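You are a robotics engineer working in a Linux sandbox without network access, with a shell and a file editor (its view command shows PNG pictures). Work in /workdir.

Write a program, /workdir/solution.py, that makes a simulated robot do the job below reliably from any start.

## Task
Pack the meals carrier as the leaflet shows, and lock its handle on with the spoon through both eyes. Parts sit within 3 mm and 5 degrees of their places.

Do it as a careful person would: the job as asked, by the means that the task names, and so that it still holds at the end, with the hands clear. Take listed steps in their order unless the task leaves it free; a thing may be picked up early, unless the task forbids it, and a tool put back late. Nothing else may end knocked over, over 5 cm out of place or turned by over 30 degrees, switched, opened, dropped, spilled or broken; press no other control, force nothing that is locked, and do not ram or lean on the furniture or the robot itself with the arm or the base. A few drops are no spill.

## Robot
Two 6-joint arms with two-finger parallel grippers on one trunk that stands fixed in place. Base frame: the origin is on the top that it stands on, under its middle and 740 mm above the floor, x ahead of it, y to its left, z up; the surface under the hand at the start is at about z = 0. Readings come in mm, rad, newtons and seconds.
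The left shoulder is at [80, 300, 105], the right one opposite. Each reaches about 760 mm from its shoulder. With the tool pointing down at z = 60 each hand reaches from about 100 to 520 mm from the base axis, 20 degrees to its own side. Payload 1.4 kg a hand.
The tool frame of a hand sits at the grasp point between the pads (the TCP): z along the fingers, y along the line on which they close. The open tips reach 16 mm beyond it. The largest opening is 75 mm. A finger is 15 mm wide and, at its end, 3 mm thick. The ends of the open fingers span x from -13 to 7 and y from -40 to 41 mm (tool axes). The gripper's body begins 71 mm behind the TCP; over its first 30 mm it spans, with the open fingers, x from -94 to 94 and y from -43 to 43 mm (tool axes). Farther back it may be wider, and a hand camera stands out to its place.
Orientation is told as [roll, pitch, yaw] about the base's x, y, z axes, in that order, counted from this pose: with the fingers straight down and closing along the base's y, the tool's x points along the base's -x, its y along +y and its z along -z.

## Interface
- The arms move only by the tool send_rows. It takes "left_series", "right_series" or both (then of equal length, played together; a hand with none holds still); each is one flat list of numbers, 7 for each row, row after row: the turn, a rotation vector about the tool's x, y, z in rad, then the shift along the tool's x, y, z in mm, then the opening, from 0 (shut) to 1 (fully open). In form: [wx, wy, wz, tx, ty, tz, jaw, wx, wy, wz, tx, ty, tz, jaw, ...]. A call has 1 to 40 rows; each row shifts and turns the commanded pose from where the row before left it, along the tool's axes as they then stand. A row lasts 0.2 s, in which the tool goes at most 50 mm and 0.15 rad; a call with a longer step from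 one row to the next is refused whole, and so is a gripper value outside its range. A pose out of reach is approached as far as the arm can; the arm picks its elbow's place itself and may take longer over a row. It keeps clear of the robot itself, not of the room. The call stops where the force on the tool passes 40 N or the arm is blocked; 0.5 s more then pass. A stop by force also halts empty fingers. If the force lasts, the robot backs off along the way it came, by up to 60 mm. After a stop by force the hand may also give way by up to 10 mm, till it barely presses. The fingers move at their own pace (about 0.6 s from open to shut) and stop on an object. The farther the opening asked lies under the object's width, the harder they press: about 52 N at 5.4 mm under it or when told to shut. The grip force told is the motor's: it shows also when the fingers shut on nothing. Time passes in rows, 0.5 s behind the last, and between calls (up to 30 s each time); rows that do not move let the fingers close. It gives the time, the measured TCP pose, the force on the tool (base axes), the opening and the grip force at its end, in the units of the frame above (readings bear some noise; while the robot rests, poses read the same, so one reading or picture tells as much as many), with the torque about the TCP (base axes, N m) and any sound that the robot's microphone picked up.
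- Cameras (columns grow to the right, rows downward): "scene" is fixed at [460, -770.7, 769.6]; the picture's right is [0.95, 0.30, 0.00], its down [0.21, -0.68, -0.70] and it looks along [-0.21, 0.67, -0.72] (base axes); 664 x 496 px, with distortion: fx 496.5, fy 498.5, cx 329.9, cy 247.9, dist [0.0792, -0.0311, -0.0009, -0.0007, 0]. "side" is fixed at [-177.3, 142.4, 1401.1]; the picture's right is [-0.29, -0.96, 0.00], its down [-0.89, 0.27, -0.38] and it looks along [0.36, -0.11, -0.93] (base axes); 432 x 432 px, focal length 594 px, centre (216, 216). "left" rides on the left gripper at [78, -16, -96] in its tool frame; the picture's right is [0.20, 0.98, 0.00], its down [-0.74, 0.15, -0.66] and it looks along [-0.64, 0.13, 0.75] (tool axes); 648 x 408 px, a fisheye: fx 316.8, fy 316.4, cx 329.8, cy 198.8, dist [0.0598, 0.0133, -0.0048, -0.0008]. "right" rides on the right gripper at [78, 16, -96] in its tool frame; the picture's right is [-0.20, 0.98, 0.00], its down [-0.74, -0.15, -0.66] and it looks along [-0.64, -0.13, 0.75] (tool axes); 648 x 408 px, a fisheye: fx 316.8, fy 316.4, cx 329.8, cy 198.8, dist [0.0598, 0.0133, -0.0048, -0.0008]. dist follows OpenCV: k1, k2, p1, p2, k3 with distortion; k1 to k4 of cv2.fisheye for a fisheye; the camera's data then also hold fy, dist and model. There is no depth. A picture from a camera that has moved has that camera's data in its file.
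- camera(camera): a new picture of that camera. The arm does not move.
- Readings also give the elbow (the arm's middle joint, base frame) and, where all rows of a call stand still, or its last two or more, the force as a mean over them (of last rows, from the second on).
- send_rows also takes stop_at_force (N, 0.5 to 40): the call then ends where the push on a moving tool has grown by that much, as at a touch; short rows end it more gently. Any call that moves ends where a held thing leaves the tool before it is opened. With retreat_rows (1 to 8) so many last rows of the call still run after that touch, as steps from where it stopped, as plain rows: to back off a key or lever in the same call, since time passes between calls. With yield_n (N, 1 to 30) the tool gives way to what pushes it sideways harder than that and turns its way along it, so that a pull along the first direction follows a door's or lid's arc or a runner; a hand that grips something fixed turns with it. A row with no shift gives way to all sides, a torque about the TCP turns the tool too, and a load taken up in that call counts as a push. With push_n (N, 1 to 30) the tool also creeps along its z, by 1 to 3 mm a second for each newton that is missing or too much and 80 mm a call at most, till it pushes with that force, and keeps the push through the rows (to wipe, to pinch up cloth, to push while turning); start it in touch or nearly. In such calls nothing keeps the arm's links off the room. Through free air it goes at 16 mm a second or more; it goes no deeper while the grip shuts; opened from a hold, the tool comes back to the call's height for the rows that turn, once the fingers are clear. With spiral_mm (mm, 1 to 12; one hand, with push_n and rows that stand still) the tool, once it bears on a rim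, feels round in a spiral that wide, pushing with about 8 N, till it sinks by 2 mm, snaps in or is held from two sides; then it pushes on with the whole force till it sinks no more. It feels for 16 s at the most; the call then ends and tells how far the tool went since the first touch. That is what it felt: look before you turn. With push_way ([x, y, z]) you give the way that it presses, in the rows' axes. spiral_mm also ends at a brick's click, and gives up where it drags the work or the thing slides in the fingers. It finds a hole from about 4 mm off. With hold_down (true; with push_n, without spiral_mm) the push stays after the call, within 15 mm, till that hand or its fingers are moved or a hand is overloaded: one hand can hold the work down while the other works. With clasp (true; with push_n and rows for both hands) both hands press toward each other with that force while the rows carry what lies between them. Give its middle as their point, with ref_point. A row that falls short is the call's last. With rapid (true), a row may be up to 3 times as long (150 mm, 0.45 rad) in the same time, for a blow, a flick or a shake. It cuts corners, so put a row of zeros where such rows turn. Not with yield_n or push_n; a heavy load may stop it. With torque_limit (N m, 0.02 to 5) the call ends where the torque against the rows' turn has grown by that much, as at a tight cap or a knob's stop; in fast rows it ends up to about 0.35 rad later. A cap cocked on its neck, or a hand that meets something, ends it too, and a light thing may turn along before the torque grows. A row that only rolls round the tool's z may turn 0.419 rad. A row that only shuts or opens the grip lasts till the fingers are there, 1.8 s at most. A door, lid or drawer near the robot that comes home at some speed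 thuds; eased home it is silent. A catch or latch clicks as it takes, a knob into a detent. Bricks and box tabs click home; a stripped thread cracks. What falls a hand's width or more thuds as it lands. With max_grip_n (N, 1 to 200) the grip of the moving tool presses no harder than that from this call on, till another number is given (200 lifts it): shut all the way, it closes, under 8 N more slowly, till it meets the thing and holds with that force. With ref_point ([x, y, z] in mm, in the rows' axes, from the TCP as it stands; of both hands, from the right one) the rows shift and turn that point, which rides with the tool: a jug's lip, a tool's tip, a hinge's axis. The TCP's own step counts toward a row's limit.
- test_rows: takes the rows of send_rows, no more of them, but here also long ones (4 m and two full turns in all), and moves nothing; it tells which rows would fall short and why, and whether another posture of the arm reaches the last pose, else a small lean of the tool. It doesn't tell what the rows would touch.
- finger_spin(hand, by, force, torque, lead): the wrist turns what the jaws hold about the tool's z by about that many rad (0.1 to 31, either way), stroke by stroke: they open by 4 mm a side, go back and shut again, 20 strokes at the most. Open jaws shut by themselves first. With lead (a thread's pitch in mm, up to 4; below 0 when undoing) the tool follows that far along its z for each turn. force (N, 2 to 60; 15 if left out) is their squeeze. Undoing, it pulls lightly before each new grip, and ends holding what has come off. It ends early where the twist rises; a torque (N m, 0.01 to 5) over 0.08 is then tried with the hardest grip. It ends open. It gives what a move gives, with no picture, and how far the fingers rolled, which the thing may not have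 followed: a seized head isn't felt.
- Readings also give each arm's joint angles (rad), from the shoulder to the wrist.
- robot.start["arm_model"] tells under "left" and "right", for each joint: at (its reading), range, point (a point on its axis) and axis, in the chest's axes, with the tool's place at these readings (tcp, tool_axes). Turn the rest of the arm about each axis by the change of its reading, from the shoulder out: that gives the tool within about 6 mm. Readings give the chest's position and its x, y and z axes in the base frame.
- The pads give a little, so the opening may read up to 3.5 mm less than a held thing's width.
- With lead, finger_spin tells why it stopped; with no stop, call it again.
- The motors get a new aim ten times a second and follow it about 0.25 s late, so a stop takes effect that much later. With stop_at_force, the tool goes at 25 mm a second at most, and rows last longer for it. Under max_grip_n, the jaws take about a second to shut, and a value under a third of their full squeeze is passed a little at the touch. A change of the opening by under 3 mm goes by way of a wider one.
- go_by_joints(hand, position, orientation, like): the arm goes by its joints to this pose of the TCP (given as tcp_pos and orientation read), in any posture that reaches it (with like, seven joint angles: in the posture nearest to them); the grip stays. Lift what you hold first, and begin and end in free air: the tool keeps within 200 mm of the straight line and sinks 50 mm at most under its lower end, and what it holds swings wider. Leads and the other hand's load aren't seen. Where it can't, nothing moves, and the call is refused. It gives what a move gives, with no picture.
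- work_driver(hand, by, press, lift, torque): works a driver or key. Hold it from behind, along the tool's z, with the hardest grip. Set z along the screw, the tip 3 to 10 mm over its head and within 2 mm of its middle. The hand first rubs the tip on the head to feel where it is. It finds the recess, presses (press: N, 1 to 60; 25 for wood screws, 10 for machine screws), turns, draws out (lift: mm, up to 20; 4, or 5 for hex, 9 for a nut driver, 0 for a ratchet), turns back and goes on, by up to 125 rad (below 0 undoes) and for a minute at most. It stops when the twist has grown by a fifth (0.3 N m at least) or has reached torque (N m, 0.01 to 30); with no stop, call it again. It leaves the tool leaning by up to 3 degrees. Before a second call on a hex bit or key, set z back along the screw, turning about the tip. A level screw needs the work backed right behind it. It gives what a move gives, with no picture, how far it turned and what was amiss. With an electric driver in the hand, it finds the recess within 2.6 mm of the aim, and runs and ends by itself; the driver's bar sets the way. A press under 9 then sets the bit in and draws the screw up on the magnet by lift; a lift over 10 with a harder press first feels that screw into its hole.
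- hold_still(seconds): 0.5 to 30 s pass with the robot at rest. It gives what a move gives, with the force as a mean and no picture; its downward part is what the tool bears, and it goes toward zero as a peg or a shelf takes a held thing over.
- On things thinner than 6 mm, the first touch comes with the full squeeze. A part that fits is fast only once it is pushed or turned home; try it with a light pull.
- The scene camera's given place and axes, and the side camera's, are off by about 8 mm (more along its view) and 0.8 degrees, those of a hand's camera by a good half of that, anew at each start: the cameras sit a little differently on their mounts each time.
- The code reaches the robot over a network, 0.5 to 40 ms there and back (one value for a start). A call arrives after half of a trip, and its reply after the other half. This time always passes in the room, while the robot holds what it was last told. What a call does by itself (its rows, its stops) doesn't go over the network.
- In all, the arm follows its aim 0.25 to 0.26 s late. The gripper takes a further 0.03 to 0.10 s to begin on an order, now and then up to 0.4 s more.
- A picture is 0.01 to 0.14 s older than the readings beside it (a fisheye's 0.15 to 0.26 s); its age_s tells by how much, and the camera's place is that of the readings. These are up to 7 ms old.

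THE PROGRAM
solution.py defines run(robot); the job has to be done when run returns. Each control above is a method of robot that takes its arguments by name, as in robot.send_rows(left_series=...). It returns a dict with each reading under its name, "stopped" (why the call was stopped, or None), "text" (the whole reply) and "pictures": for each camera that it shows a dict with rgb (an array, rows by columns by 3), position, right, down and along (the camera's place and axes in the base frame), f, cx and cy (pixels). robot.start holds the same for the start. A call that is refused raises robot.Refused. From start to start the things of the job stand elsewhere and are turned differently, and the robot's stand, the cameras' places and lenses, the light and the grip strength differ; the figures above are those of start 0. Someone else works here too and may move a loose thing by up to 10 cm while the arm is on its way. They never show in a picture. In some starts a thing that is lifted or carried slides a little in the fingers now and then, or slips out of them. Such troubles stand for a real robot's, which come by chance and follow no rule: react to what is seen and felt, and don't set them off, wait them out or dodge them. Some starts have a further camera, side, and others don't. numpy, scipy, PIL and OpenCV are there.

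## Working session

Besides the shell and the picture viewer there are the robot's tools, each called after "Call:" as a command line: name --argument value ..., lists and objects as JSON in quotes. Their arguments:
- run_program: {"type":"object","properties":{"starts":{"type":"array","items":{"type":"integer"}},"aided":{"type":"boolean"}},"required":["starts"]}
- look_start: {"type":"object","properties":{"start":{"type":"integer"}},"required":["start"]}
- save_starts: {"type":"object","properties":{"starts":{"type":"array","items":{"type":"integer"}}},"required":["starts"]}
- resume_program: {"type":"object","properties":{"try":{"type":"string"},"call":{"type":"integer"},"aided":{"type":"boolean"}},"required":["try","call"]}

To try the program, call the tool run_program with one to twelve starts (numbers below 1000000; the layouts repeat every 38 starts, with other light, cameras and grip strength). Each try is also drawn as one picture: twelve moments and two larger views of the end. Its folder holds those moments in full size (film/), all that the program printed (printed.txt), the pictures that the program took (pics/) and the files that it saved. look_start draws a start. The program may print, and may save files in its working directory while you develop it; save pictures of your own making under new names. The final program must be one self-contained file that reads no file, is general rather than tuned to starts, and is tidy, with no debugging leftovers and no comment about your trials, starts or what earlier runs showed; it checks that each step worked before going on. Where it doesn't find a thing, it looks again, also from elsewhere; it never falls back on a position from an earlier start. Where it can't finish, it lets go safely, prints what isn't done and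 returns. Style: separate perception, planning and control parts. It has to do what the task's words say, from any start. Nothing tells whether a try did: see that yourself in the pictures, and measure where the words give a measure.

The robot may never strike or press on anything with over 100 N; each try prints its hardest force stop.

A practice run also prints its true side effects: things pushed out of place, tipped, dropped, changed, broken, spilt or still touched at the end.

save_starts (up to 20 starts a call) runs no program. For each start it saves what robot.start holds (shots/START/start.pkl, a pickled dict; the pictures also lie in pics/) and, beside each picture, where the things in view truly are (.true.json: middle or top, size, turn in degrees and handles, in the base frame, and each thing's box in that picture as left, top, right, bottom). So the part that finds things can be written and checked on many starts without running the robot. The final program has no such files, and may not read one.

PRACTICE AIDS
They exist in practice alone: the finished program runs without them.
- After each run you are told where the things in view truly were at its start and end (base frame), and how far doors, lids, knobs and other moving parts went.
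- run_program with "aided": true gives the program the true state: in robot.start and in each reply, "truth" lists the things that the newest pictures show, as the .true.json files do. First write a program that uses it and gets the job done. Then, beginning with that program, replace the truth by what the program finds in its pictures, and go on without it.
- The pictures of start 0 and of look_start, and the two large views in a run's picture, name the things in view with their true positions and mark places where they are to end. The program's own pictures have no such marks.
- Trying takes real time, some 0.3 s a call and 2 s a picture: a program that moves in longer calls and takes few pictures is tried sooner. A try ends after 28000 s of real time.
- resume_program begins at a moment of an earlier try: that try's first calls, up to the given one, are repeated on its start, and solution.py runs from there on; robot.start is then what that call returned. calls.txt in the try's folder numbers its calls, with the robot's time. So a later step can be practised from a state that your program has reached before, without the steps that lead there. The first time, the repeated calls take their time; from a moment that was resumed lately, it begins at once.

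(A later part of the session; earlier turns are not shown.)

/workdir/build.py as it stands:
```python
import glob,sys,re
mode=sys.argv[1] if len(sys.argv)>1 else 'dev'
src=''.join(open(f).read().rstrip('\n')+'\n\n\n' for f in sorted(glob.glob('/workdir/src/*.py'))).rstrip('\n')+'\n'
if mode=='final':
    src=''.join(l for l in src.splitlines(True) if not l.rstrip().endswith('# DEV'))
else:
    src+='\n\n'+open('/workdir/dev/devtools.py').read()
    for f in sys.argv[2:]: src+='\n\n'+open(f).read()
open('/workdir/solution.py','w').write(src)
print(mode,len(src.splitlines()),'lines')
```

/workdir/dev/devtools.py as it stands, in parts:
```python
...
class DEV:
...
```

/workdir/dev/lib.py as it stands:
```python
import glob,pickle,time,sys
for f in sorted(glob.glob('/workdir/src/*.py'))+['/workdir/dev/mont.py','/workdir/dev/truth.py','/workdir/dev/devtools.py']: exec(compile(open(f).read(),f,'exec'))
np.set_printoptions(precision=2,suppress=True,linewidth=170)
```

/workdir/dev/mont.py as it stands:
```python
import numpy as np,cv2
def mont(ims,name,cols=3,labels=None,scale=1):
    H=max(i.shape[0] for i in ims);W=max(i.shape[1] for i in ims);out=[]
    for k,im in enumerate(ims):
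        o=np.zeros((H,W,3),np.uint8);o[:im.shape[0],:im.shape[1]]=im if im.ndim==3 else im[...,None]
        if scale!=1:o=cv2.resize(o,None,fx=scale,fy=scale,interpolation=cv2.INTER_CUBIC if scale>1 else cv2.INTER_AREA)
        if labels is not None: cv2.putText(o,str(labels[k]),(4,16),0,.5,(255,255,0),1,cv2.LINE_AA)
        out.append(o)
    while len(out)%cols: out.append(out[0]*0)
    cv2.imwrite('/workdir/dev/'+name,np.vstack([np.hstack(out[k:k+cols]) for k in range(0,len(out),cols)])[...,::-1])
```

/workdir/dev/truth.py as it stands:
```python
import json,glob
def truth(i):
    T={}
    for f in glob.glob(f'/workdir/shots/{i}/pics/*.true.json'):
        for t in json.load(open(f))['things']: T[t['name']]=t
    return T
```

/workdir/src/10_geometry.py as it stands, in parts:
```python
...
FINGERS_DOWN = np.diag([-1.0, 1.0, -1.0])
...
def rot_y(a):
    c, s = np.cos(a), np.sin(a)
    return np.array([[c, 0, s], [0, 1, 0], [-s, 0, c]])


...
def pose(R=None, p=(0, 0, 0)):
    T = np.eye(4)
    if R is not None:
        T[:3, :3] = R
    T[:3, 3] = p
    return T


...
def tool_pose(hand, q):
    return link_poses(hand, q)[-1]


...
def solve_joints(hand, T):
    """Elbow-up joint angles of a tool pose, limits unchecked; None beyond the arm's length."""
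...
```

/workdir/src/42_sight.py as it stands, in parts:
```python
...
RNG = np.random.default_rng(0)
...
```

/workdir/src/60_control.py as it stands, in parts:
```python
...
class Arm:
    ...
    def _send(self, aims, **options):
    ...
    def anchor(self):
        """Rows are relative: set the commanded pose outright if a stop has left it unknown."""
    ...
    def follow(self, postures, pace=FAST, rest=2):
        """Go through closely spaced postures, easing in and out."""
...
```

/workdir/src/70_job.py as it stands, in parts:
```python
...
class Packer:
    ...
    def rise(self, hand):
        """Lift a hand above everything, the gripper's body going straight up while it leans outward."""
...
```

View /workdir/runs/009_start37/film.png

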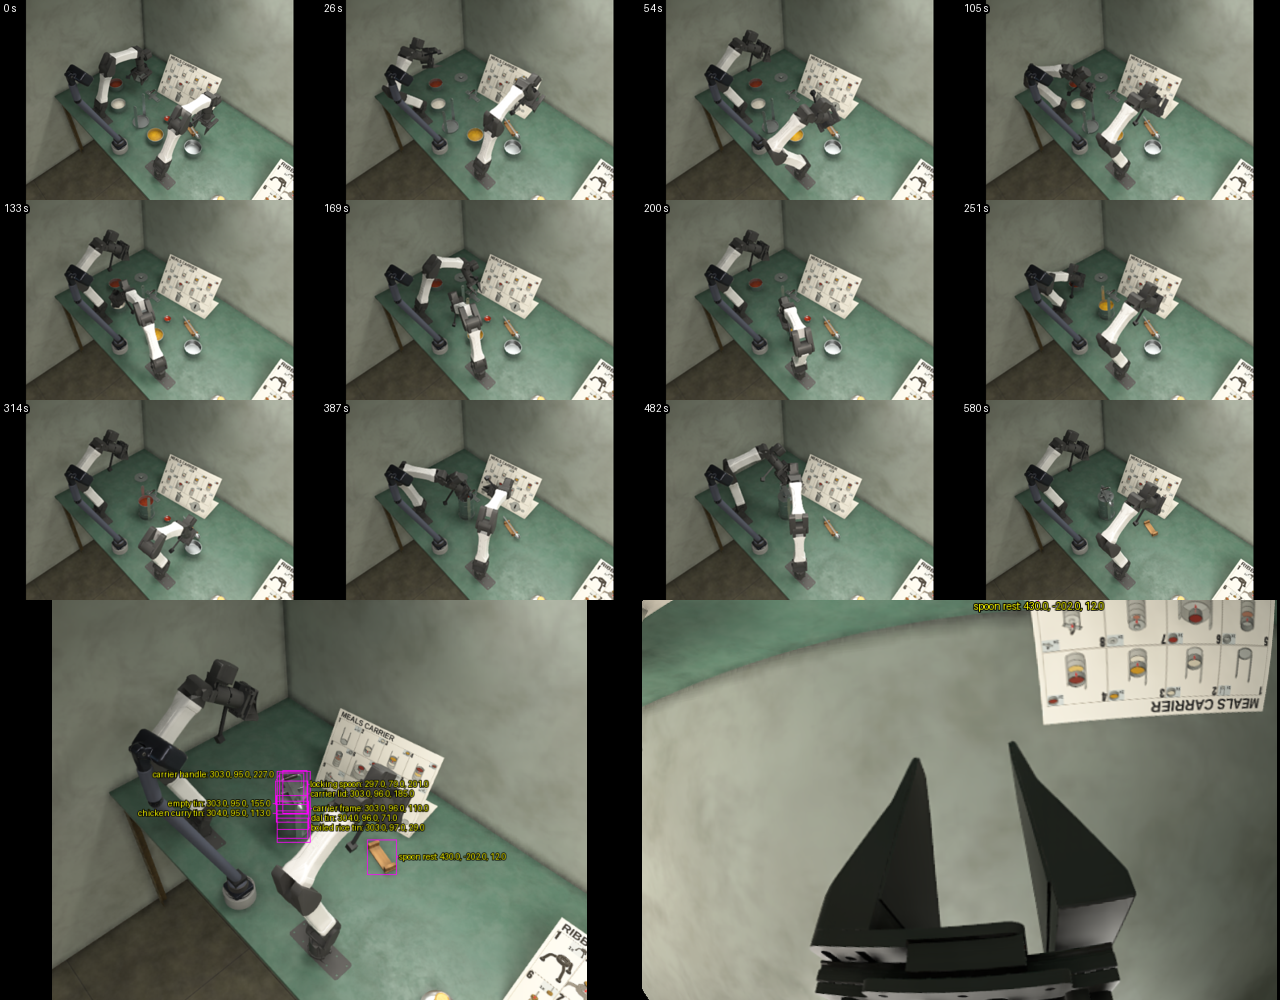

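```bash
cd /workdir && sed -n '/== rice/,/SEATED handle/p' runs/009_start37/printed.txt | grep -v ' frame  ' | sed 's/ tin */ /; s/   */ /g' | cut -c1-130
```

```text
== rice call 55 t=122
 #17 r rice n126 sup 0.72 z3.2 d 5.7/0.4 W[191.7 274.9 2.5 | 0.3 -0.1 y-102.8]
 settle 3.9 1.0
 #18 r rice n140 sup 0.84 z2.4 d 0.8/0.3 W[196.5 274.6 0.4 | 0.1 -0.3 y-102.9]
rice right gap 4.2
 settle 1.0 2.3 2.5 1.6 0.9 0.4
 #19 r rice n51 sup 0.79 z0.6 d 1.6/0.5 W[198.1 279.0 78.1 | -0.2 -1.1 y-103.2]
 #20 r rice n55 sup 0.73 z0.6 d 0.2/0.3 W[214.0 144.4 83.9 | -0.3 -1.4 y-175.0]
 settle 7.7 1.8 1.3 1.0
 #22 r rice n55 sup 0.81 z0.7 d 0.1/0.1 [1.6 3.2 18.6 | -0.2 -0.1 y119.8]
 #23 l rice n131 sup 0.82 z6.8 d 3.0/0.1 [-0.2 7.8 19.1 | -0.1 -0.1 y120.0]
 settle 4.2 0.9 0.7 1.0 0.4
 #24 r rice n49 sup 0.84 z1.7 d 0.9/0.1 [2.2 -0.7 4.8 | -0.2 0.1 y120.2]
 #25 l rice n132 sup 0.86 z2.5 d 1.1/0.2 [1.2 -1.5 4.7 | 0.1 0.1 y120.2]
 #26 r rice n109 sup 0.74 z1.6 d 3.4/0.8 [-0.2 1.8 5.5 | 0.3 -0.1 y120.2]
 #27 l rice n136 sup 0.85 z3.1 d 1.5/0.0 [0.8 0.2 4.6 | 0.3 -0.2 y120.2]
SEATED rice t=178 [0.6 0.6 4.9 | 0.3 -0.1 y120.2] ('true', array([ 0.9, 0.4, 29. ]), 0, [5.0, 52.0], [303.0, 99.0, 110.0], 65.0)
== dal call 97 t=178
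 #28 r dal n148 sup 0.76 z2.4 d 2.1/0.2 W[208.5 -100.3 0.9 | -0.2 0.1 y-171.1]
 settle 0.6
 #29 r dal n130 sup 0.90 z2.1 d 0.8/0.1 W[206.7 -99.3 0.7 | 0.1 0.1 y-171.0]
dal right gap 3.1
 settle 1.3 0.4
 #30 r dal n110 sup 0.77 z0.3 d 0.9/0.4 W[206.8 -99.0 77.1 | -0.5 0.0 y-170.9]
 #31 r dal n110 sup 0.73 z0.4 d 0.2/0.2 W[212.2 142.9 79.0 | -0.2 -0.3 y-155.1]
 #32 l dal n73 sup 0.73 z2.0 d 1.9/0.1 W[210.2 143.5 79.8 | -0.2 -0.2 y-155.0]
 settle 1.0
 #33 r dal n72 sup 0.85 z0.7 d 0.2/0.1 [0.8 -1.2 58.3 | -0.1 0.2 y139.8]
 #34 l dal n116 sup 0.86 z1.5 d 0.5/0.0 [0.8 -0.7 58.3 | -0.1 0.3 y139.9]
 settle 1.3 0.6 1.2 1.2 1.7 1.7 1.4
 #35 r dal n75 sup 0.78 z0.6 d 0.3/0.1 [0.6 0.4 46.9 | -0.1 0.1 y139.7]
 #36 l dal n114 sup 0.84 z2.4 d 1.2/0.1 [1.0 -2.2 47.2 | -0.2 0.0 y139.5]
 #37 r dal n86 sup 0.76 z0.3 d 0.6/0.2 [-0.3 -0.8 46.4 | 0.2 0.1 y139.5]
 #38 l dal n118 sup 0.86 z1.2 d 0.5/0.1 [0.3 -1.1 47.1 | 0.0 0.0 y139.6]
SEATED dal t=231 [0.3 -1.0 46.9 | 0.0 0.1 y139.5] ('true', array([ 0.4, -0.9, 71. ]), 0, [47.0, 94.0], [303.0, 96.0, 110.0], 69.0)
== curry call 134 t=231
 #39 l curry n118 sup 0.89 z3.5 d 3.2/0.3 W[310.7 461.7 2.1 | -0.0 -0.2 y-11.8]
 settle 3.6 0.7
 #40 l curry n137 sup 0.69 z2.4 d 1.6/0.1 W[311.4 460.4 0.9 | 0.0 0.0 y-11.9]
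curry left gap 3.7
 settle 1.0 1.5 1.5 2.3 0.8 1.2 0.7
 #41 l curry n116 sup 0.71 z0.8 d 2.8/1.1 W[309.9 459.9 79.2 | -0.2 -0.4 y-10.7]
 #42 l curry n117 sup 0.82 z0.3 d 0.1/0.1 W[211.9 132.2 117.5 | -0.8 0.7 y-111.6]
 #43 r curry n141 sup 0.78 z1.6 d 1.3/0.3 W[210.4 133.4 115.5 | -0.5 0.7 y-111.4]
 settle 3.9 1.8 1.4 0.6
 #44 l curry n117 sup 0.81 z0.6 d 0.1/0.1 [0.0 1.2 100.8 | -0.3 0.1 y-179.9]
 #45 r curry n139 sup 0.80 z2.5 d 1.7/0.2 [-0.5 2.9 100.5 | -0.4 -0.0 y-179.9]
 settle 2.0 1.1 0.9 0.7 0.7 0.4
 #46 l curry n116 sup 0.79 z0.2 d 0.1/0.0 [-0.5 -1.8 90.3 | 0.1 0.5 y-179.9]
 #47 r curry n138 sup 0.78 z0.7 d 0.5/0.1 [-0.5 -1.9 90.0 | -0.0 0.4 y-179.8]
 #48 l curry n143 sup 0.76 z0.5 d 0.7/0.8 [0.5 -1.6 89.6 | -0.3 -0.1 y-179.9]
 #49 r curry n155 sup 0.79 z1.6 d 0.5/0.1 [-0.4 -1.1 89.5 | -0.1 -0.1 y-179.9]
SEATED curry t=293 [-0.2 -1.2 89.5 | -0.1 -0.1 y-179.9] ('true', array([ -0.6, -1.3, 113. ]), 0, [89.0, 136.0], [303.0, 96.0, 110.
== empty call 178 t=293
 #50 r empty n148 sup 0.94 z2.7 d 2.5/0.4 W[312.9 -325.4 1.3 | -0.1 0.3 y178.9]
 settle 1.7
 #51 r empty n132 sup 0.82 z1.7 d 0.6/0.1 W[312.3 -323.2 0.6 | 0.1 0.1 y179.0]
empty right gap 1.8
 settle 1.1 1.1 1.0 1.9 0.8 0.5
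 #52 r empty n114 sup 0.84 z0.4 d 1.4/0.6 W[311.1 -323.0 77.3 | 0.2 0.5 y178.5]
 #53 r empty n113 sup 0.79 z1.6 d 0.8/0.6 W[210.2 134.6 157.3 | -0.3 -1.0 y-121.8]
 settle 4.4 0.5
 #55 r empty n79 sup 0.64 z0.5 d 0.1/0.0 [0.2 1.3 137.4 | 0.5 0.3 y169.9]
 #56 l empty n108 sup 0.85 z1.6 d 0.8/0.1 [0.0 3.4 136.8 | 0.6 0.3 y170.0]
 settle 2.9 3.9 1.9 1.2 3.1 3.6 2.1
 #57 r empty n70 sup 0.63 z0.9 d 0.5/0.2 [0.1 0.4 131.8 | -0.5 0.0 y169.8]
 #58 l empty n113 sup 0.84 z1.8 d 0.7/0.3 [-0.3 -0.3 131.4 | -0.4 -0.2 y169.7]
 #59 r empty n89 sup 0.62 z0.8 d 1.6/1.0 [1.3 -0.5 130.7 | -1.2 0.7 y169.8]
 #60 l empty n130 sup 0.81 z5.3 d 1.0/1.0 [0.8 -0.7 131.5 | -0.4 0.1 y169.8]
SEATED empty t=351 [0.5 -0.5 131.1 | -0.7 0.3 y169.8] ('true', array([ 0., 0., 155.]), 0, [131.0, 178.0], [303.0, 96.0, 110.0], 69
== cup call 220 t=351
 #61 l cup n59 sup 0.73 z2.2 d 2.5/0.4 W[365.5 -49.2 0.6 | 0.1 0.3 y48.9]
 settle 4.2 1.4
 #62 l cup n80 sup 0.79 z1.1 d 1.0/0.2 W[366.7 -47.9 0.6 | 0.0 0.2 y49.0]
cup left gap 46.3
 settle 3.7 0.8
 #63 l cup n57 sup 0.81 z0.3 d 0.9/0.3 W[367.6 -47.0 75.3 | 0.4 -0.3 y49.0]
 #64 l cup n58 sup 0.84 z1.6 d 1.5/0.9 [-0.8 1.6 239.6 | 0.4 -0.7 y-40.0]
 settle 1.3 0.9
 #67 r cup n36 sup 0.72 z0.4 d 0.3/0.1 [1.6 -0.7 143.4 | -0.3 0.3 y-39.8]
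 settle 1.4 1.0 0.6 1.6 0.6 0.3
 #69 r cup n34 sup 0.76 z0.7 d 0.4/0.3 [-0.7 -3.4 136.5 | 0.0 0.5 y-39.8]
 #70 l cup n42 sup 0.81 z1.3 d 1.3/2.8 [-1.0 -2.5 136.7 | -1.4 -1.8 y-39.7]
 #71 r cup n57 sup 0.72 z1.1 d 0.6/0.5 [-1.2 -1.7 135.5 | -1.1 -1.5 y-39.7]
SEATED cup t=400 [-1.2 -1.7 135.7 | -1.2 -1.5 y-39.7] ('true', array([ -2.1, -2.9, 150. ]), 0, [136.0, 163.0], [303.0, 96.0, 110.0
== lid call 257 t=400
 #72 l lid n73 sup 0.75 z1.0 d 0.3/0.1 W[519.5 411.7 0.0 | 0.0 0.1 y49.0]
 settle 4.1 1.2
 #73 l lid n88 sup 0.94 z1.1 d 0.7/0.1 W[519.0 412.2 -0.2 | 0.1 0.0 y49.1]
lid left gap 36.6
 settle 1.2 2.0 0.7
 #74 l lid n78 sup 0.93 z0.2 d 0.5/0.0 W[520.2 411.9 74.2 | 0.5 0.1 y49.2]
 #75 l lid n78 sup 0.87 z0.1 d 0.0/0.0 [0.4 -2.5 239.9 | 0.3 0.7 y-69.8]
 #76 r lid n78 sup 0.47 z1.5 d 1.1/0.4 [-0.2 -0.9 239.6 | 0.4 0.4 y-69.9]
 settle 1.8 1.6 2.0 1.7 0.6
 #77 l lid n77 sup 0.88 z0.4 d 0.1/0.0 [-0.4 -0.9 184.3 | 0.3 0.1 y-70.0]
 #78 r lid n68 sup 0.89 z1.0 d 0.4/0.1 [-0.7 -0.8 184.3 | 0.2 0.1 y-70.0]
 settle 1.5 0.7 0.4
 #79 l lid n76 sup 0.87 z0.1 d 0.0/0.0 [-0.3 -0.8 174.3 | 0.3 0.8 y-70.0]
 #80 r lid n67 sup 0.85 z0.8 d 0.3/0.1 [0.4 -0.7 174.2 | 0.3 0.9 y-69.7]
 #81 l lid n100 sup 0.85 z0.7 d 1.1/1.2 [0.7 -0.7 173.4 | -0.0 -0.1 y-70.0]
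 #82 r lid n86 sup 0.88 z0.7 d 0.3/0.1 [0.1 -0.6 173.3 | 0.1 -0.1 y-69.9]
SEATED lid t=450 [0.1 -0.6 173.4 | 0.1 -0.1 y-69.9] ('true', array([ 0., 0., 185.]), 0, [173.0, 197.0], [303.0, 96.0, 110.0], 69.0
== handle call 295 t=450
 #83 l handle n74 sup 0.97 z1.4 d 0.8/0.2 W[448.8 196.4 0.3 | 0.1 0.0 y-90.7]
 settle 4.1 0.5
 #84 l handle n119 sup 0.94 z1.7 d 1.0/0.1 W[449.2 195.5 -0.4 | 0.1 0.1 y-90.9]
handle left gap 14.0
 settle 1.3 2.3 1.3 1.0 0.8
 #85 l handle n123 sup 0.83 z0.1 d 0.5/0.4 W[449.1 196.1 73.8 | 0.7 -0.4 y-90.6]
 #86 l handle n122 sup 0.89 z0.6 d 0.1/0.2 [-0.0 -1.2 240.8 | 0.1 0.2 y-179.6]
 #87 r handle n123 sup 0.52 z1.0 d 0.8/0.2 [1.2 -1.9 241.7 | 0.1 0.5 y-179.4]
 settle 1.5 1.5 0.7 1.4 0.9 1.3 0.9 1.0 1.1 1.1
 #88 l handle n122 sup 0.89 z0.6 d 0.1/0.0 [-1.3 1.4 225.4 | 0.1 -0.0 y-179.6]
 #89 r handle n123 sup 0.66 z1.9 d 0.6/0.2 [-1.0 0.6 225.3 | 0.2 -0.0 y-179.7]
 settle 1.9 1.4 0.4
 #90 l handle n104 sup 0.87 z0.4 d 0.2/0.1 [1.5 -1.5 197.1 | -0.0 0.0 y179.9]
 #91 r handle n104 sup 0.77 z1.2 d 0.4/0.2 [0.6 -1.0 197.3 | 0.1 0.3 y179.8]
 #92 l handle n95 sup 0.84 z0.7 d 0.7/1.2 [-0.4 -0.3 197.2 | 0.0 0.1 y-179.0]
 #93 r handle n102 sup 0.81 z1.3 d 0.4/0.2 [-1.3 -0.2 197.2 | 0.1 0.3 y-179.3]
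SEATED handle t=503 [-1.1 -0.2 197.4 | 0.1 0.3 y-179.2] ('true', array([ -0.9, -0.4, 227. ]), 0, [197.0, 257.0], [303.0, 96.0, 110
```

```bash
cd /workdir/dev
cat > t.py <<'E'
from lib import *
L=pickle.load(open('../runs/009_start37/log.pkl','rb'));prev={};D={}
W={}
for t,h,a,q,f,g,n in L:
    if n: W.setdefault(n,[]).append(f[2])
    if h in prev:
        pa,pq,pt,pg=prev[h];da=(a-pa)*1e3;dq=(q-pq)*1e3
        k='jaw' if not da.any() and abs(g-pg)>2 else 'still' if not da.any() else 'small' if abs(da).max()<12 else 'big'
        D.setdefault(k,[]).append((da,dq,(a-q)*1e3,(pa-pq)*1e3))
    prev[h]=(a,q,t,g)
print({n:np.median(v).round(1) for n,v in W.items()})
for k,v in D.items():
    v=np.array(v);print(k,len(v),'da',v[:,0].std(0),'dq-da',(v[:,1]-v[:,0]).std(0),'lag',v[:,2].std(0),v[:,2].mean(0))
    if k in('small','jaw'):
        for j in range(6):
            X=v[:,[0,3],j];c=np.linalg.lstsq(X,v[:,1,j],rcond=None)[0];print('  j',j,'dq~da,prevlag',c,'res',(v[:,1,j]-X@c).std().round(2))
    if k=='big':
        for j in range(6):
            X=np.tanh(v[:,[0],j]/20);c=np.linalg.lstsq(X,v[:,2,j],rcond=None)[0];print('  j',j,'lag~sign',c,'res',(v[:,2,j]-X@c).std().round(2))
for t,h,a,q,f,g,n in L:
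    if 535<t<550: print('%.1f'%t,h[0],(a*1e3)%100,(q*1e3)%100,tool_pose(h,q)[:3,3],f)
E
python t.py
```

```text
{'frame': np.float64(-1.9), 'rice tin': np.float64(-1.9), 'dal tin': np.float64(-2.2), 'curry tin': np.float64(-2.1), 'empty tin': np.float64(-0.1), 'cup': np.float64(-0.4), 'lid': np.float64(-0.4), 'handle': np.float64(-0.4), 'spoon': np.float64(-0.4)}
big 138 da [378.62 330.54 275.77 216.12 365.79 705.2 ] dq-da [5.55 6.96 8.44 9.32 7.36 5.77] lag [ 4.07  6.92 10.22 11.73  6.9   5.45] [-0.99 -2.3  -0.31 -6.62 -0.33 -1.17]
  j 0 lag~sign [1.75] res 3.93
  j 1 lag~sign [4.41] res 5.87
  j 2 lag~sign [4.92] res 9.14
  j 3 lag~sign [5.76] res 11.03
  j 4 lag~sign [3.84] res 6.41
  j 5 lag~sign [4.15] res 4.74
still 4 da [0. 0. 0. 0. 0. 0.] dq-da [1.73 2.05 4.95 3.14 1.11 0.53] lag [0.34 3.81 3.4  1.6  0.71 1.52] [-0.53 -0.48 -1.11  1.   -1.39 -0.36]
jaw 37 da [0. 0. 0. 0. 0. 0.] dq-da [1.38 3.35 3.96 4.94 1.79 2.23] lag [2.77 4.26 7.95 6.33 3.62 3.3 ] [ 0.1   0.56  2.02 -1.58 -0.37  0.22]
  j 0 dq~da,prevlag [0.   0.18] res 1.28
  j 1 dq~da,prevlag [0.   0.38] res 2.81
  j 2 dq~da,prevlag [0.  0.1] res 3.9
  j 3 dq~da,prevlag [0.   0.33] res 4.25
  j 4 dq~da,prevlag [0.   0.16] res 1.69
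  j 5 dq~da,prevlag [0.  0.3] res 1.94
small 117 da [2.44 3.56 5.08 5.35 3.86 3.09] dq-da [2.02 3.77 4.97 5.49 3.42 2.99] lag [ 2.78  6.24  8.7  11.29  6.43  4.37] [-0.69 -3.3  -3.18 -6.82 -0.16 -1.9 ]
  j 0 dq~da,prevlag [0.84 0.33] res 1.78
  j 1 dq~da,prevlag [0.7  0.19] res 3.36
  j 2 dq~da,prevlag [0.88 0.19] res 4.5
  j 3 dq~da,prevlag [0.74 0.15] res 5.17
  j 4 dq~da,prevlag [0.82 0.19] res 3.13
  j 5 dq~da,prevlag [0.74 0.28] res 2.6
536.5 r [56.1  17.76 13.24 94.02  7.43 87.24] [62.24 23.36 16.5   3.73 11.65 94.69] [ 212.4 -148.4  205.8] [0.4, -0.1, -1.3]
537.4 r [57.71 11.01 20.23 89.51  8.37 83.22] [63.3  13.01 20.64 94.93 11.25 90.55] [ 212.7 -148.   207.1] [1.0, -0.2, -0.4]
538.3 r [58.27 14.62 23.09 93.81  9.71 83.33] [63.24 10.4  31.36 93.72 12.84 92.73] [ 211.6 -149.1  204.5] [0.4, -0.4, -0.7]
539.2 r [58.89 20.83 15.23 99.32  9.46 81.27] [63.26 19.31 27.48 99.   13.03 87.15] [ 212.  -149.1  203.6] [-0.9, 0.5, -0.9]
540.2 r [59.49 18.14 11.25 99.54  9.02 84.78] [64.11 16.68 25.11 98.12 10.96 89.01] [ 211.8 -148.5  204.9] [0.0, 0.3, -1.3]
541.1 r [59.24 18.07  9.63  0.65 10.65 86.43] [63.29 17.52 23.96 99.08 11.82 89.96] [ 212.  -148.7  205. ] [0.4, 0.0, -0.8]
543.2 r [17.19 89.19 67.16 59.3  35.12 40.38] [16.6  80.93 84.89 62.99 29.11 36.68] [ 219.4 -128.5  205.4] [-0.4, -0.7, -0.5]
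545.6 r [58.18 85.55 25.85 78.36 97.24 69.17] [59.59 75.57 43.01 82.52 96.33 67.2 ] [253.6 -46.4 206.7] [0.2, 0.0, -0.1]
546.5 r [61.57 92.18 22.66 73.43 98.92 75.11] [62.78 89.35 28.77 84.25 97.23 76.18] [254.7 -43.2 206.8] [-0.6, -1.1, -1.1]
547.5 r [61.78 85.03 33.71 66.79 99.71 72.06] [61.15 85.09 38.02 71.94 93.89 73.71] [255.4 -42.5 206.1] [0.8, 0.7, 0.8]
548.4 r [63.62 82.14 35.5  72.46  3.83 71.49] [64.58 76.21 50.   61.18  0.1  74.17] [255.1 -42.7 205.7] [2.0, -1.0, -0.6]
549.3 r [62.02 88.12 25.32 88.9   1.75 70.46] [60.59 81.96 37.72 80.7  97.92 72.66] [254.6 -44.8 206.5] [-0.2, -0.4, -0.8]
```

```bash
cd /workdir && cat > dev/exp.py <<'E'
def _run(robot):
    p=Packer(robot);h='right';arm=p.arms[h];p.rise(h)
    q=solve_joints(h,pose(rot_y(-.5)@FINGERS_DOWN,(400,-300,170)));arm.follow(np.linspace(arm.aim,q,20)[1:]);arm.anchor()
    R={}
    def seq(name,f,n=30):
        P=[]
        for k in range(n):
            r=robot.send_rows(right_series=[float(x) for row in f(k) for x in row]);P.append([*r['right_tcp_pos'],*np.array(r['right_orientation'])*1e3,r['t']])
        P=np.array(P);R[name]=P;print(name,'sd',P[:,:6].std(0),'step',np.diff(P[:,:6],axis=0).std(0),'dt %.2f'%np.diff(P[:,6]).mean())
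    Z=[0,0,0,0,0,0,1];m=lambda d:[0,0,0,0,0,d,1]
    seq('still',lambda k:[Z]*2,8)
    seq('tiny1',lambda k:[m(.02*(-1)**k)])
    seq('0.3x1',lambda k:[m(.3*(-1)**k)])
    seq('0.3x1+4',lambda k:[m(.3*(-1)**k)]+[Z]*4)
    seq('0.3x6',lambda k:[m(.3),m(-.3)]*3)
    seq('jaw1',lambda k:[[0]*6+[.7+.1*(-1)**k]])
    seq('jaw3',lambda k:[[0]*6+[.7+.1*(-1)**k]]*3)
    seq('5back',lambda k:[m(5),m(-5),Z])
    seq('40back',lambda k:[m(-20),m(-20),m(20),m(20),Z,Z],20)
    P=[]
    for k in range(12):
        r=robot.send_rows(right_series=[0,0,0,2.*(-1)**k,2.*(-1)**k,0,1]);a=np.array(r['right_tcp_pos']);b=np.array(robot.hold_still(seconds=.5)['right_tcp_pos']);c=np.array(robot.hold_still(seconds=2)['right_tcp_pos']);P.append(np.r_[b-a,c-b])
    print('creep',np.std(P,0))
    pickle.dump(R,open('R.pkl','wb'))
E
python build.py dev dev/exp.py
```

```text
dev 1645 lines
```

Call:
run_program --starts '[9,17]' --aided true

```text
start 9: the program ran to its end; ended at 341 s after 278 calls; force stops 0; side effects: none; picture: runs/010_start9/film.png
truly, at the start (base frame, mm): carrier frame middle [284.0, 179.0, 110.0], turned -2.0 degrees; boiled rice tin middle [203.0, 340.0, 24.0], turned -107.0 degrees; dal tin middle [205.0, 20.0, 24.0], turned -166.0 degrees; chicken curry tin middle [242.0, 501.0, 24.0], turned -169.0 degrees; empty tin middle [173.0, -139.0, 24.0], turned 115.0 degrees; pickle cup middle [395.0, 34.0, 14.0], turned 179.0 degrees; carrier lid middle [433.0, 579.0, 12.0], turned 61.0 degrees; carrier handle middle [379.0, 364.0, 30.0], turned -79.0 degrees; locking spoon middle [418.0, -119.0, 24.0], turned -112.0 degrees; spoon rest middle [419.0, -117.0, 12.0], turned -112.0 degrees; leaflet middle [611.0, 150.0, 133.0], turned -94.0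 degrees; dough roll middle [170.0, -540.0, 37.0], turned -90.0 degrees; steel saucer middle [170.0, -540.0, 6.0], turned -90.0 degrees
truly, at the end (base frame, mm): carrier frame middle [284.0, 179.0, 110.0], turned -2.0 degrees; boiled rice tin middle [203.0, 340.0, 24.0], turned -107.0 degrees; dal tin middle [205.0, 20.0, 24.0], turned -166.0 degrees; chicken curry tin middle [242.0, 501.0, 24.0], turned -169.0 degrees; empty tin middle [173.0, -139.0, 24.0], turned 115.0 degrees; pickle cup middle [395.0, 34.0, 14.0], turned 179.0 degrees; carrier lid middle [433.0, 579.0, 12.0], turned 61.0 degrees; carrier handle middle [379.0, 364.0, 30.0], turned -79.0 degrees; locking spoon middle [418.0, -119.0, 24.0], turned -112.0 degrees; spoon rest middle [419.0, -117.0, 12.0], turned -112.0 degrees; leaflet middle [611.0, 150.0, 133.0], turned -94.0 degrees; dough roll middle [170.0, -540.0, 37.0], turned -90.0 degrees; steel saucer middle [170.0, -540.0, 6.0], turned -90.0 degrees
still sd [0.03 0.   0.04 0.   0.   0.  ] step [0.03 0.   0.03 0.   0.   0.  ] dt 0.93
tiny1 sd [0.08 0.05 0.05 0.   0.   0.  ] step [0.03 0.02 0.02 0.   0.   0.  ] dt 0.72
0.3x1 sd [0.06 0.13 0.07 0.   0.5  0.5 ] step [0.04 0.09 0.03 0.   0.36 0.36] dt 0.72
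0.3x1+4 sd [0.14 0.29 0.22 0.   1.27 0.91] step [0.06 0.28 0.08 0.   0.51 0.91] dt 1.53
0.3x6 sd [0.07 0.29 0.08 0.   0.   0.94] step [0.05 0.37 0.06 0.   0.   1.29] dt 1.73
jaw1 sd [0.1  0.06 0.14 0.   0.5  0.5 ] step [0.07 0.08 0.09 0.   0.36 0.36] dt 0.93
jaw3 sd [0.03 0.   0.04 0.   0.   0.  ] step [0.02 0.   0.02 0.   0.   0.  ] dt 1.31
5back sd [0.36 0.3  0.48 0.36 1.52 0.92] step [0.49 0.39 0.35 0.53 2.03 1.2 ] dt 1.12
40back sd [0.76 0.55 0.59 0.54 0.6  1.29] step [0.93 0.86 0.87 0.56 0.65 2.3 ] dt 1.73
creep [0.06 0.17 0.14 0.09 0.06 0.1 ]
END t=6 real 215 cpu 1 pics 0 calls 278

start 17: the program ran to its end; ended at 342 s after 278 calls; force stops 0; side effects: none; picture: runs/010_start17/film.png
truly, at the start (base frame, mm): carrier frame middle [306.0, 156.0, 110.0], turned -127.0 degrees; boiled rice tin middle [210.0, 336.0, 24.0], turned 4.0 degrees; dal tin middle [317.0, -2.0, 24.0], turned 91.0 degrees; chicken curry tin middle [179.0, 508.0, 24.0], turned 176.0 degrees; empty tin middle [155.0, -88.0, 24.0], turned 23.0 degrees; pickle cup middle [439.0, 226.0, 14.0], turned 66.0 degrees; carrier lid middle [563.0, 560.0, 12.0], turned -4.0 degrees; carrier handle middle [376.0, 383.0, 30.0], turned -114.0 degrees; locking spoon middle [438.0, -30.0, 24.0], turned -95.0 degrees; leaflet middle [601.0, 147.0, 133.0], turned -91.0 degrees; spoon rest middle [438.0, -28.0, 12.0], turned -95.0 degrees; dough roll middle [170.0, -540.0, 37.0], turned -90.0 degrees; steel saucer middle [170.0, -540.0, 6.0], turned -90.0 degrees
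truly, at the end (base frame, mm): carrier frame middle [306.0, 156.0, 110.0], turned -127.0 degrees; boiled rice tin middle [210.0, 336.0, 24.0], turned 4.0 degrees; dal tin middle [317.0, -2.0, 24.0], turned 91.0 degrees; chicken curry tin middle [179.0, 508.0, 24.0], turned 176.0 degrees; empty tin middle [155.0, -88.0, 24.0], turned 23.0 degrees; pickle cup middle [439.0, 226.0, 14.0], turned 66.0 degrees; carrier lid middle [563.0, 560.0, 12.0], turned -4.0 degrees; carrier handle middle [376.0, 383.0, 30.0], turned -114.0 degrees; locking spoon middle [438.0, -30.0, 24.0], turned -95.0 degrees; leaflet middle [601.0, 147.0, 133.0], turned -91.0 degrees; spoon rest middle [438.0, -28.0, 12.0], turned -95.0 degrees; dough roll middle [170.0, -540.0, 37.0], turned -90.0 degrees; steel saucer middle [170.0, -540.0, 6.0], turned -90.0 degrees
still sd [0.   0.   0.03 0.   0.   0.  ] step [0.   0.   0.03 0.   0.   0.  ] dt 0.93
tiny1 sd [0.04 0.04 0.08 0.   0.   0.  ] step [0.02 0.02 0.03 0.   0.   0.  ] dt 0.73
0.3x1 sd [0.   0.15 0.04 0.   0.   0.  ] step [0.   0.07 0.03 0.   0.   0.  ] dt 0.73
0.3x1+4 sd [0.03 0.05 0.   0.   0.   0.  ] step [0.02 0.02 0.   0.   0.   0.  ] dt 1.53
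0.3x6 sd [0.08 0.11 0.04 0.   0.   0.  ] step [0.04 0.12 0.04 0.   0.   0.  ] dt 1.73
jaw1 sd [0.04 0.06 0.   0.   0.   0.99] step [0.02 0.03 0.   0.   0.   0.36] dt 0.92
jaw3 sd [0.03 0.05 0.04 0.   0.6  0.  ] step [0.02 0.02 0.03 0.   0.36 0.  ] dt 1.33
5back sd [0.31 0.2  0.29 0.99 1.12 0.92] step [0.32 0.28 0.22 0.78 1.37 0.64] dt 1.13
40back sd [0.32 0.32 0.31 0.22 1.11 0.99] step [0.51 0.39 0.43 0.32 1.41 1.69] dt 1.73
creep [0.06 0.14 0.12 0.08 0.06 0.08]
END t=6 real 218 cpu 1 pics 0 calls 278
```

```bash
cd /workdir && cat > dev/exp.py <<'E'
def _run(robot):
    p=Packer(robot);h='right';arm=p.arms[h];p.rise(h)
    q=solve_joints(h,pose(rot_y(-.5)@FINGERS_DOWN,(400,-300,170)));arm.follow(np.linspace(arm.aim,q,20)[1:]);arm.anchor()
    def seq(name,f,n=16,show=False):
        P=[]
        for k in range(n):
            r=robot.send_rows(right_series=[float(x) for row in f(k) for x in row]);P.append([*r['right_tcp_pos'],*np.array(r['right_orientation'])*1e3,r['t']])
        P=np.array(P);print(name,'sd',P[:,:6].std(0),'step',np.diff(P[:,:6],axis=0).std(0))
        if show: print((P[:,:3]-(400,-300,170)).T.round(1))
    Z=[0,0,0,0,0,0,1];m=lambda d:[0,0,0,0,0,d,1];w=lambda a:[0,a,0,0,0,0,1]
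    seq('tiny1',lambda k:[m(.02*(-1)**k),Z],show=True)
    seq('5back',lambda k:[m(5),m(-5),Z],show=True)
    seq('rotback',lambda k:[w(.01),w(-.01),Z],show=True)
    seq('bigrot',lambda k:[w(-.1),w(.1),Z,Z] if k%4==0 else [m(.02),m(-.02)],show=True)
    seq('big',lambda k:[m(-45),m(45),Z,Z] if k%4==0 else [m(.02),m(-.02)],show=True)
    seq('jaw3',lambda k:[[0]*6+[.7+.3*(-1)**k]]*3,show=True)
    DEV.log.clear()
    for k in range(120): arm._send([q+RNG.normal(size=6)*.005]*2)
E
python build.py dev dev/exp.py
```

```text
dev 1639 lines
```

Call:
run_program --starts '[37]' --aided true

```text
start 37: the program ran to its end; ended at 225 s after 220 calls; force stops 0; side effects: none; picture: runs/011_start37/film.png
truly, at the start (base frame, mm): carrier frame middle [227.0, 69.0, 110.0], turned 24.0 degrees; boiled rice tin middle [196.0, 274.0, 24.0], turned -103.0 degrees; dal tin middle [208.0, -100.0, 24.0], turned -171.0 degrees; chicken curry tin middle [310.0, 458.0, 24.0], turned -12.0 degrees; empty tin middle [313.0, -323.0, 24.0], turned 179.0 degrees; pickle cup middle [367.0, -47.0, 14.0], turned 49.0 degrees; carrier lid middle [519.0, 411.0, 12.0], turned 49.0 degrees; carrier handle middle [449.0, 196.0, 30.0], turned -91.0 degrees; locking spoon middle [430.0, -204.0, 24.0], turned -107.0 degrees; spoon rest middle [430.0, -202.0, 12.0], turned -107.0 degrees; leaflet middle [627.0, 10.0, 133.0], turned -82.0 degrees; dough roll middle [170.0, -640.0, 37.0], turned -90.0 degrees; steel saucer middle [170.0, -640.0, 6.0], turned -90.0 degrees
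truly, at the end (base frame, mm): carrier frame middle [227.0, 69.0, 110.0], turned 24.0 degrees; boiled rice tin middle [196.0, 274.0, 24.0], turned -103.0 degrees; dal tin middle [208.0, -100.0, 24.0], turned -171.0 degrees; chicken curry tin middle [310.0, 458.0, 24.0], turned -12.0 degrees; empty tin middle [313.0, -323.0, 24.0], turned 179.0 degrees; pickle cup middle [367.0, -47.0, 14.0], turned 49.0 degrees; carrier lid middle [519.0, 411.0, 12.0], turned 49.0 degrees; carrier handle middle [449.0, 196.0, 30.0], turned -91.0 degrees; locking spoon middle [430.0, -204.0, 24.0], turned -107.0 degrees; spoon rest middle [430.0, -202.0, 12.0], turned -107.0 degrees; leaflet middle [627.0, 10.0, 133.0], turned -82.0 degrees; dough roll middle [170.0, -640.0, 37.0], turned -90.0 degrees; steel saucer middle [170.0, -640.0, 6.0], turned -90.0 degrees
tiny1 sd [0.07 0.03 0.05 0.   0.   0.  ] step [0.03 0.02 0.03 0.   0.   0.  ]
[[ 0.2  0.2  0.2  0.1  0.1  0.1  0.1  0.1  0.1  0.1  0.   0.   0.   0.   0.   0. ]
 [ 1.2  1.2  1.2  1.2  1.2  1.2  1.2  1.2  1.2  1.2  1.2  1.2  1.2  1.2  1.1  1.1]
 [-0.6 -0.6 -0.7 -0.7 -0.7 -0.7 -0.7 -0.7 -0.7 -0.7 -0.7 -0.7 -0.7 -0.7 -0.8 -0.8]]
5back sd [0.44 0.46 0.28 1.13 1.53 0.6 ] step [0.51 0.35 0.3  0.72 2.52 0.85]
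[[ 0.3  0.4  0.9  0.3  0.2  0.   0.7  0.1  0.3  0.2  0.7  0.  -0.7 -0.8  0.2 -0.1]
 [ 1.5  0.7  1.2  0.7  0.6  1.1  0.9  0.5  0.3 -0.1 -0.1  0.2  0.3  0.3  0.2  0. ]
 [-2.  -2.3 -2.  -1.8 -1.8 -1.9 -1.6 -2.3 -2.3 -2.  -1.9 -1.8 -2.1 -1.6 -1.3 -1.5]]
rotback sd [0.09 0.24 0.07 0.   0.99 0.87] step [0.04 0.28 0.09 0.   0.73 0.5 ]
[[-0.7 -0.7 -0.7 -0.6 -0.6 -0.6 -0.6 -0.5 -0.5 -0.5 -0.5 -0.5 -0.5 -0.5 -0.5 -0.4]
 [-0.1 -0.1 -0.4 -0.1  0.3  0.3  0.3  0.3  0.3  0.3  0.3 -0.2  0.4 -0.1 -0.1 -0.1]
 [-0.1 -0.1  0.  -0.3 -0.3 -0.3 -0.2 -0.2 -0.2 -0.2 -0.2 -0.2 -0.2 -0.2 -0.2 -0.2]]
bigrot sd [0.25 0.1  0.19 1.3  1.41 0.87] step [0.19 0.05 0.17 0.81 1.26 0.5 ]
[[-0.1  0.   0.   0.  -0.5 -0.5 -0.5 -0.4 -0.6 -0.5 -0.5 -0.5  0.   0.   0.   0. ]
 [-0.3 -0.3 -0.3 -0.3 -0.1 -0.1 -0.1 -0.1 -0.1 -0.1 -0.1 -0.1 -0.1  0.   0.   0. ]
 [-0.1 -0.1 -0.1 -0.1 -0.2 -0.1 -0.1 -0.1 -0.6 -0.5 -0.5 -0.5 -0.1 -0.1  0.   0. ]]
big sd [0.16 0.46 0.37 0.   0.99 0.93] step [0.12 0.26 0.25 0.   0.73 0.88]
[[-0.3 -0.4 -0.4 -0.4 -0.4 -0.4 -0.4 -0.4 -0.2 -0.3 -0.3 -0.3 -0.7 -0.7 -0.7 -0.7]
 [-0.7 -0.3 -0.3 -0.3 -0.9 -0.8 -0.8 -0.8 -0.2  0.2  0.2  0.3  0.3  0.3  0.3  0.3]
 [ 1.3  1.3  1.2  1.2  1.7  1.6  1.6  1.6  0.8  0.9  0.8  0.8  0.8  0.7  0.7  0.6]]
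jaw3 sd [0.28 0.15 0.31 0.97 1.   1.22] step [0.09 0.2  0.25 0.5  0.5  1.  ]
[[-0.8 -0.9 -0.8 -0.7 -0.7 -0.6 -0.6 -0.5 -0.4 -0.2 -0.1 -0.2 -0.1 -0.1 -0.2 -0.2]
 [ 0.3  0.   0.   0.   0.1  0.1  0.2  0.3  0.1  0.3  0.1 -0.1  0.1 -0.2  0.1 -0.2]
 [ 0.5 -0.5 -0.4 -0.4 -0.4 -0.4 -0.5 -0.5 -0.5 -0.7 -0.7 -0.8 -0.8 -0.8 -0.8 -0.8]]
END t=225 real 146 cpu 1 pics 0 calls 220
```

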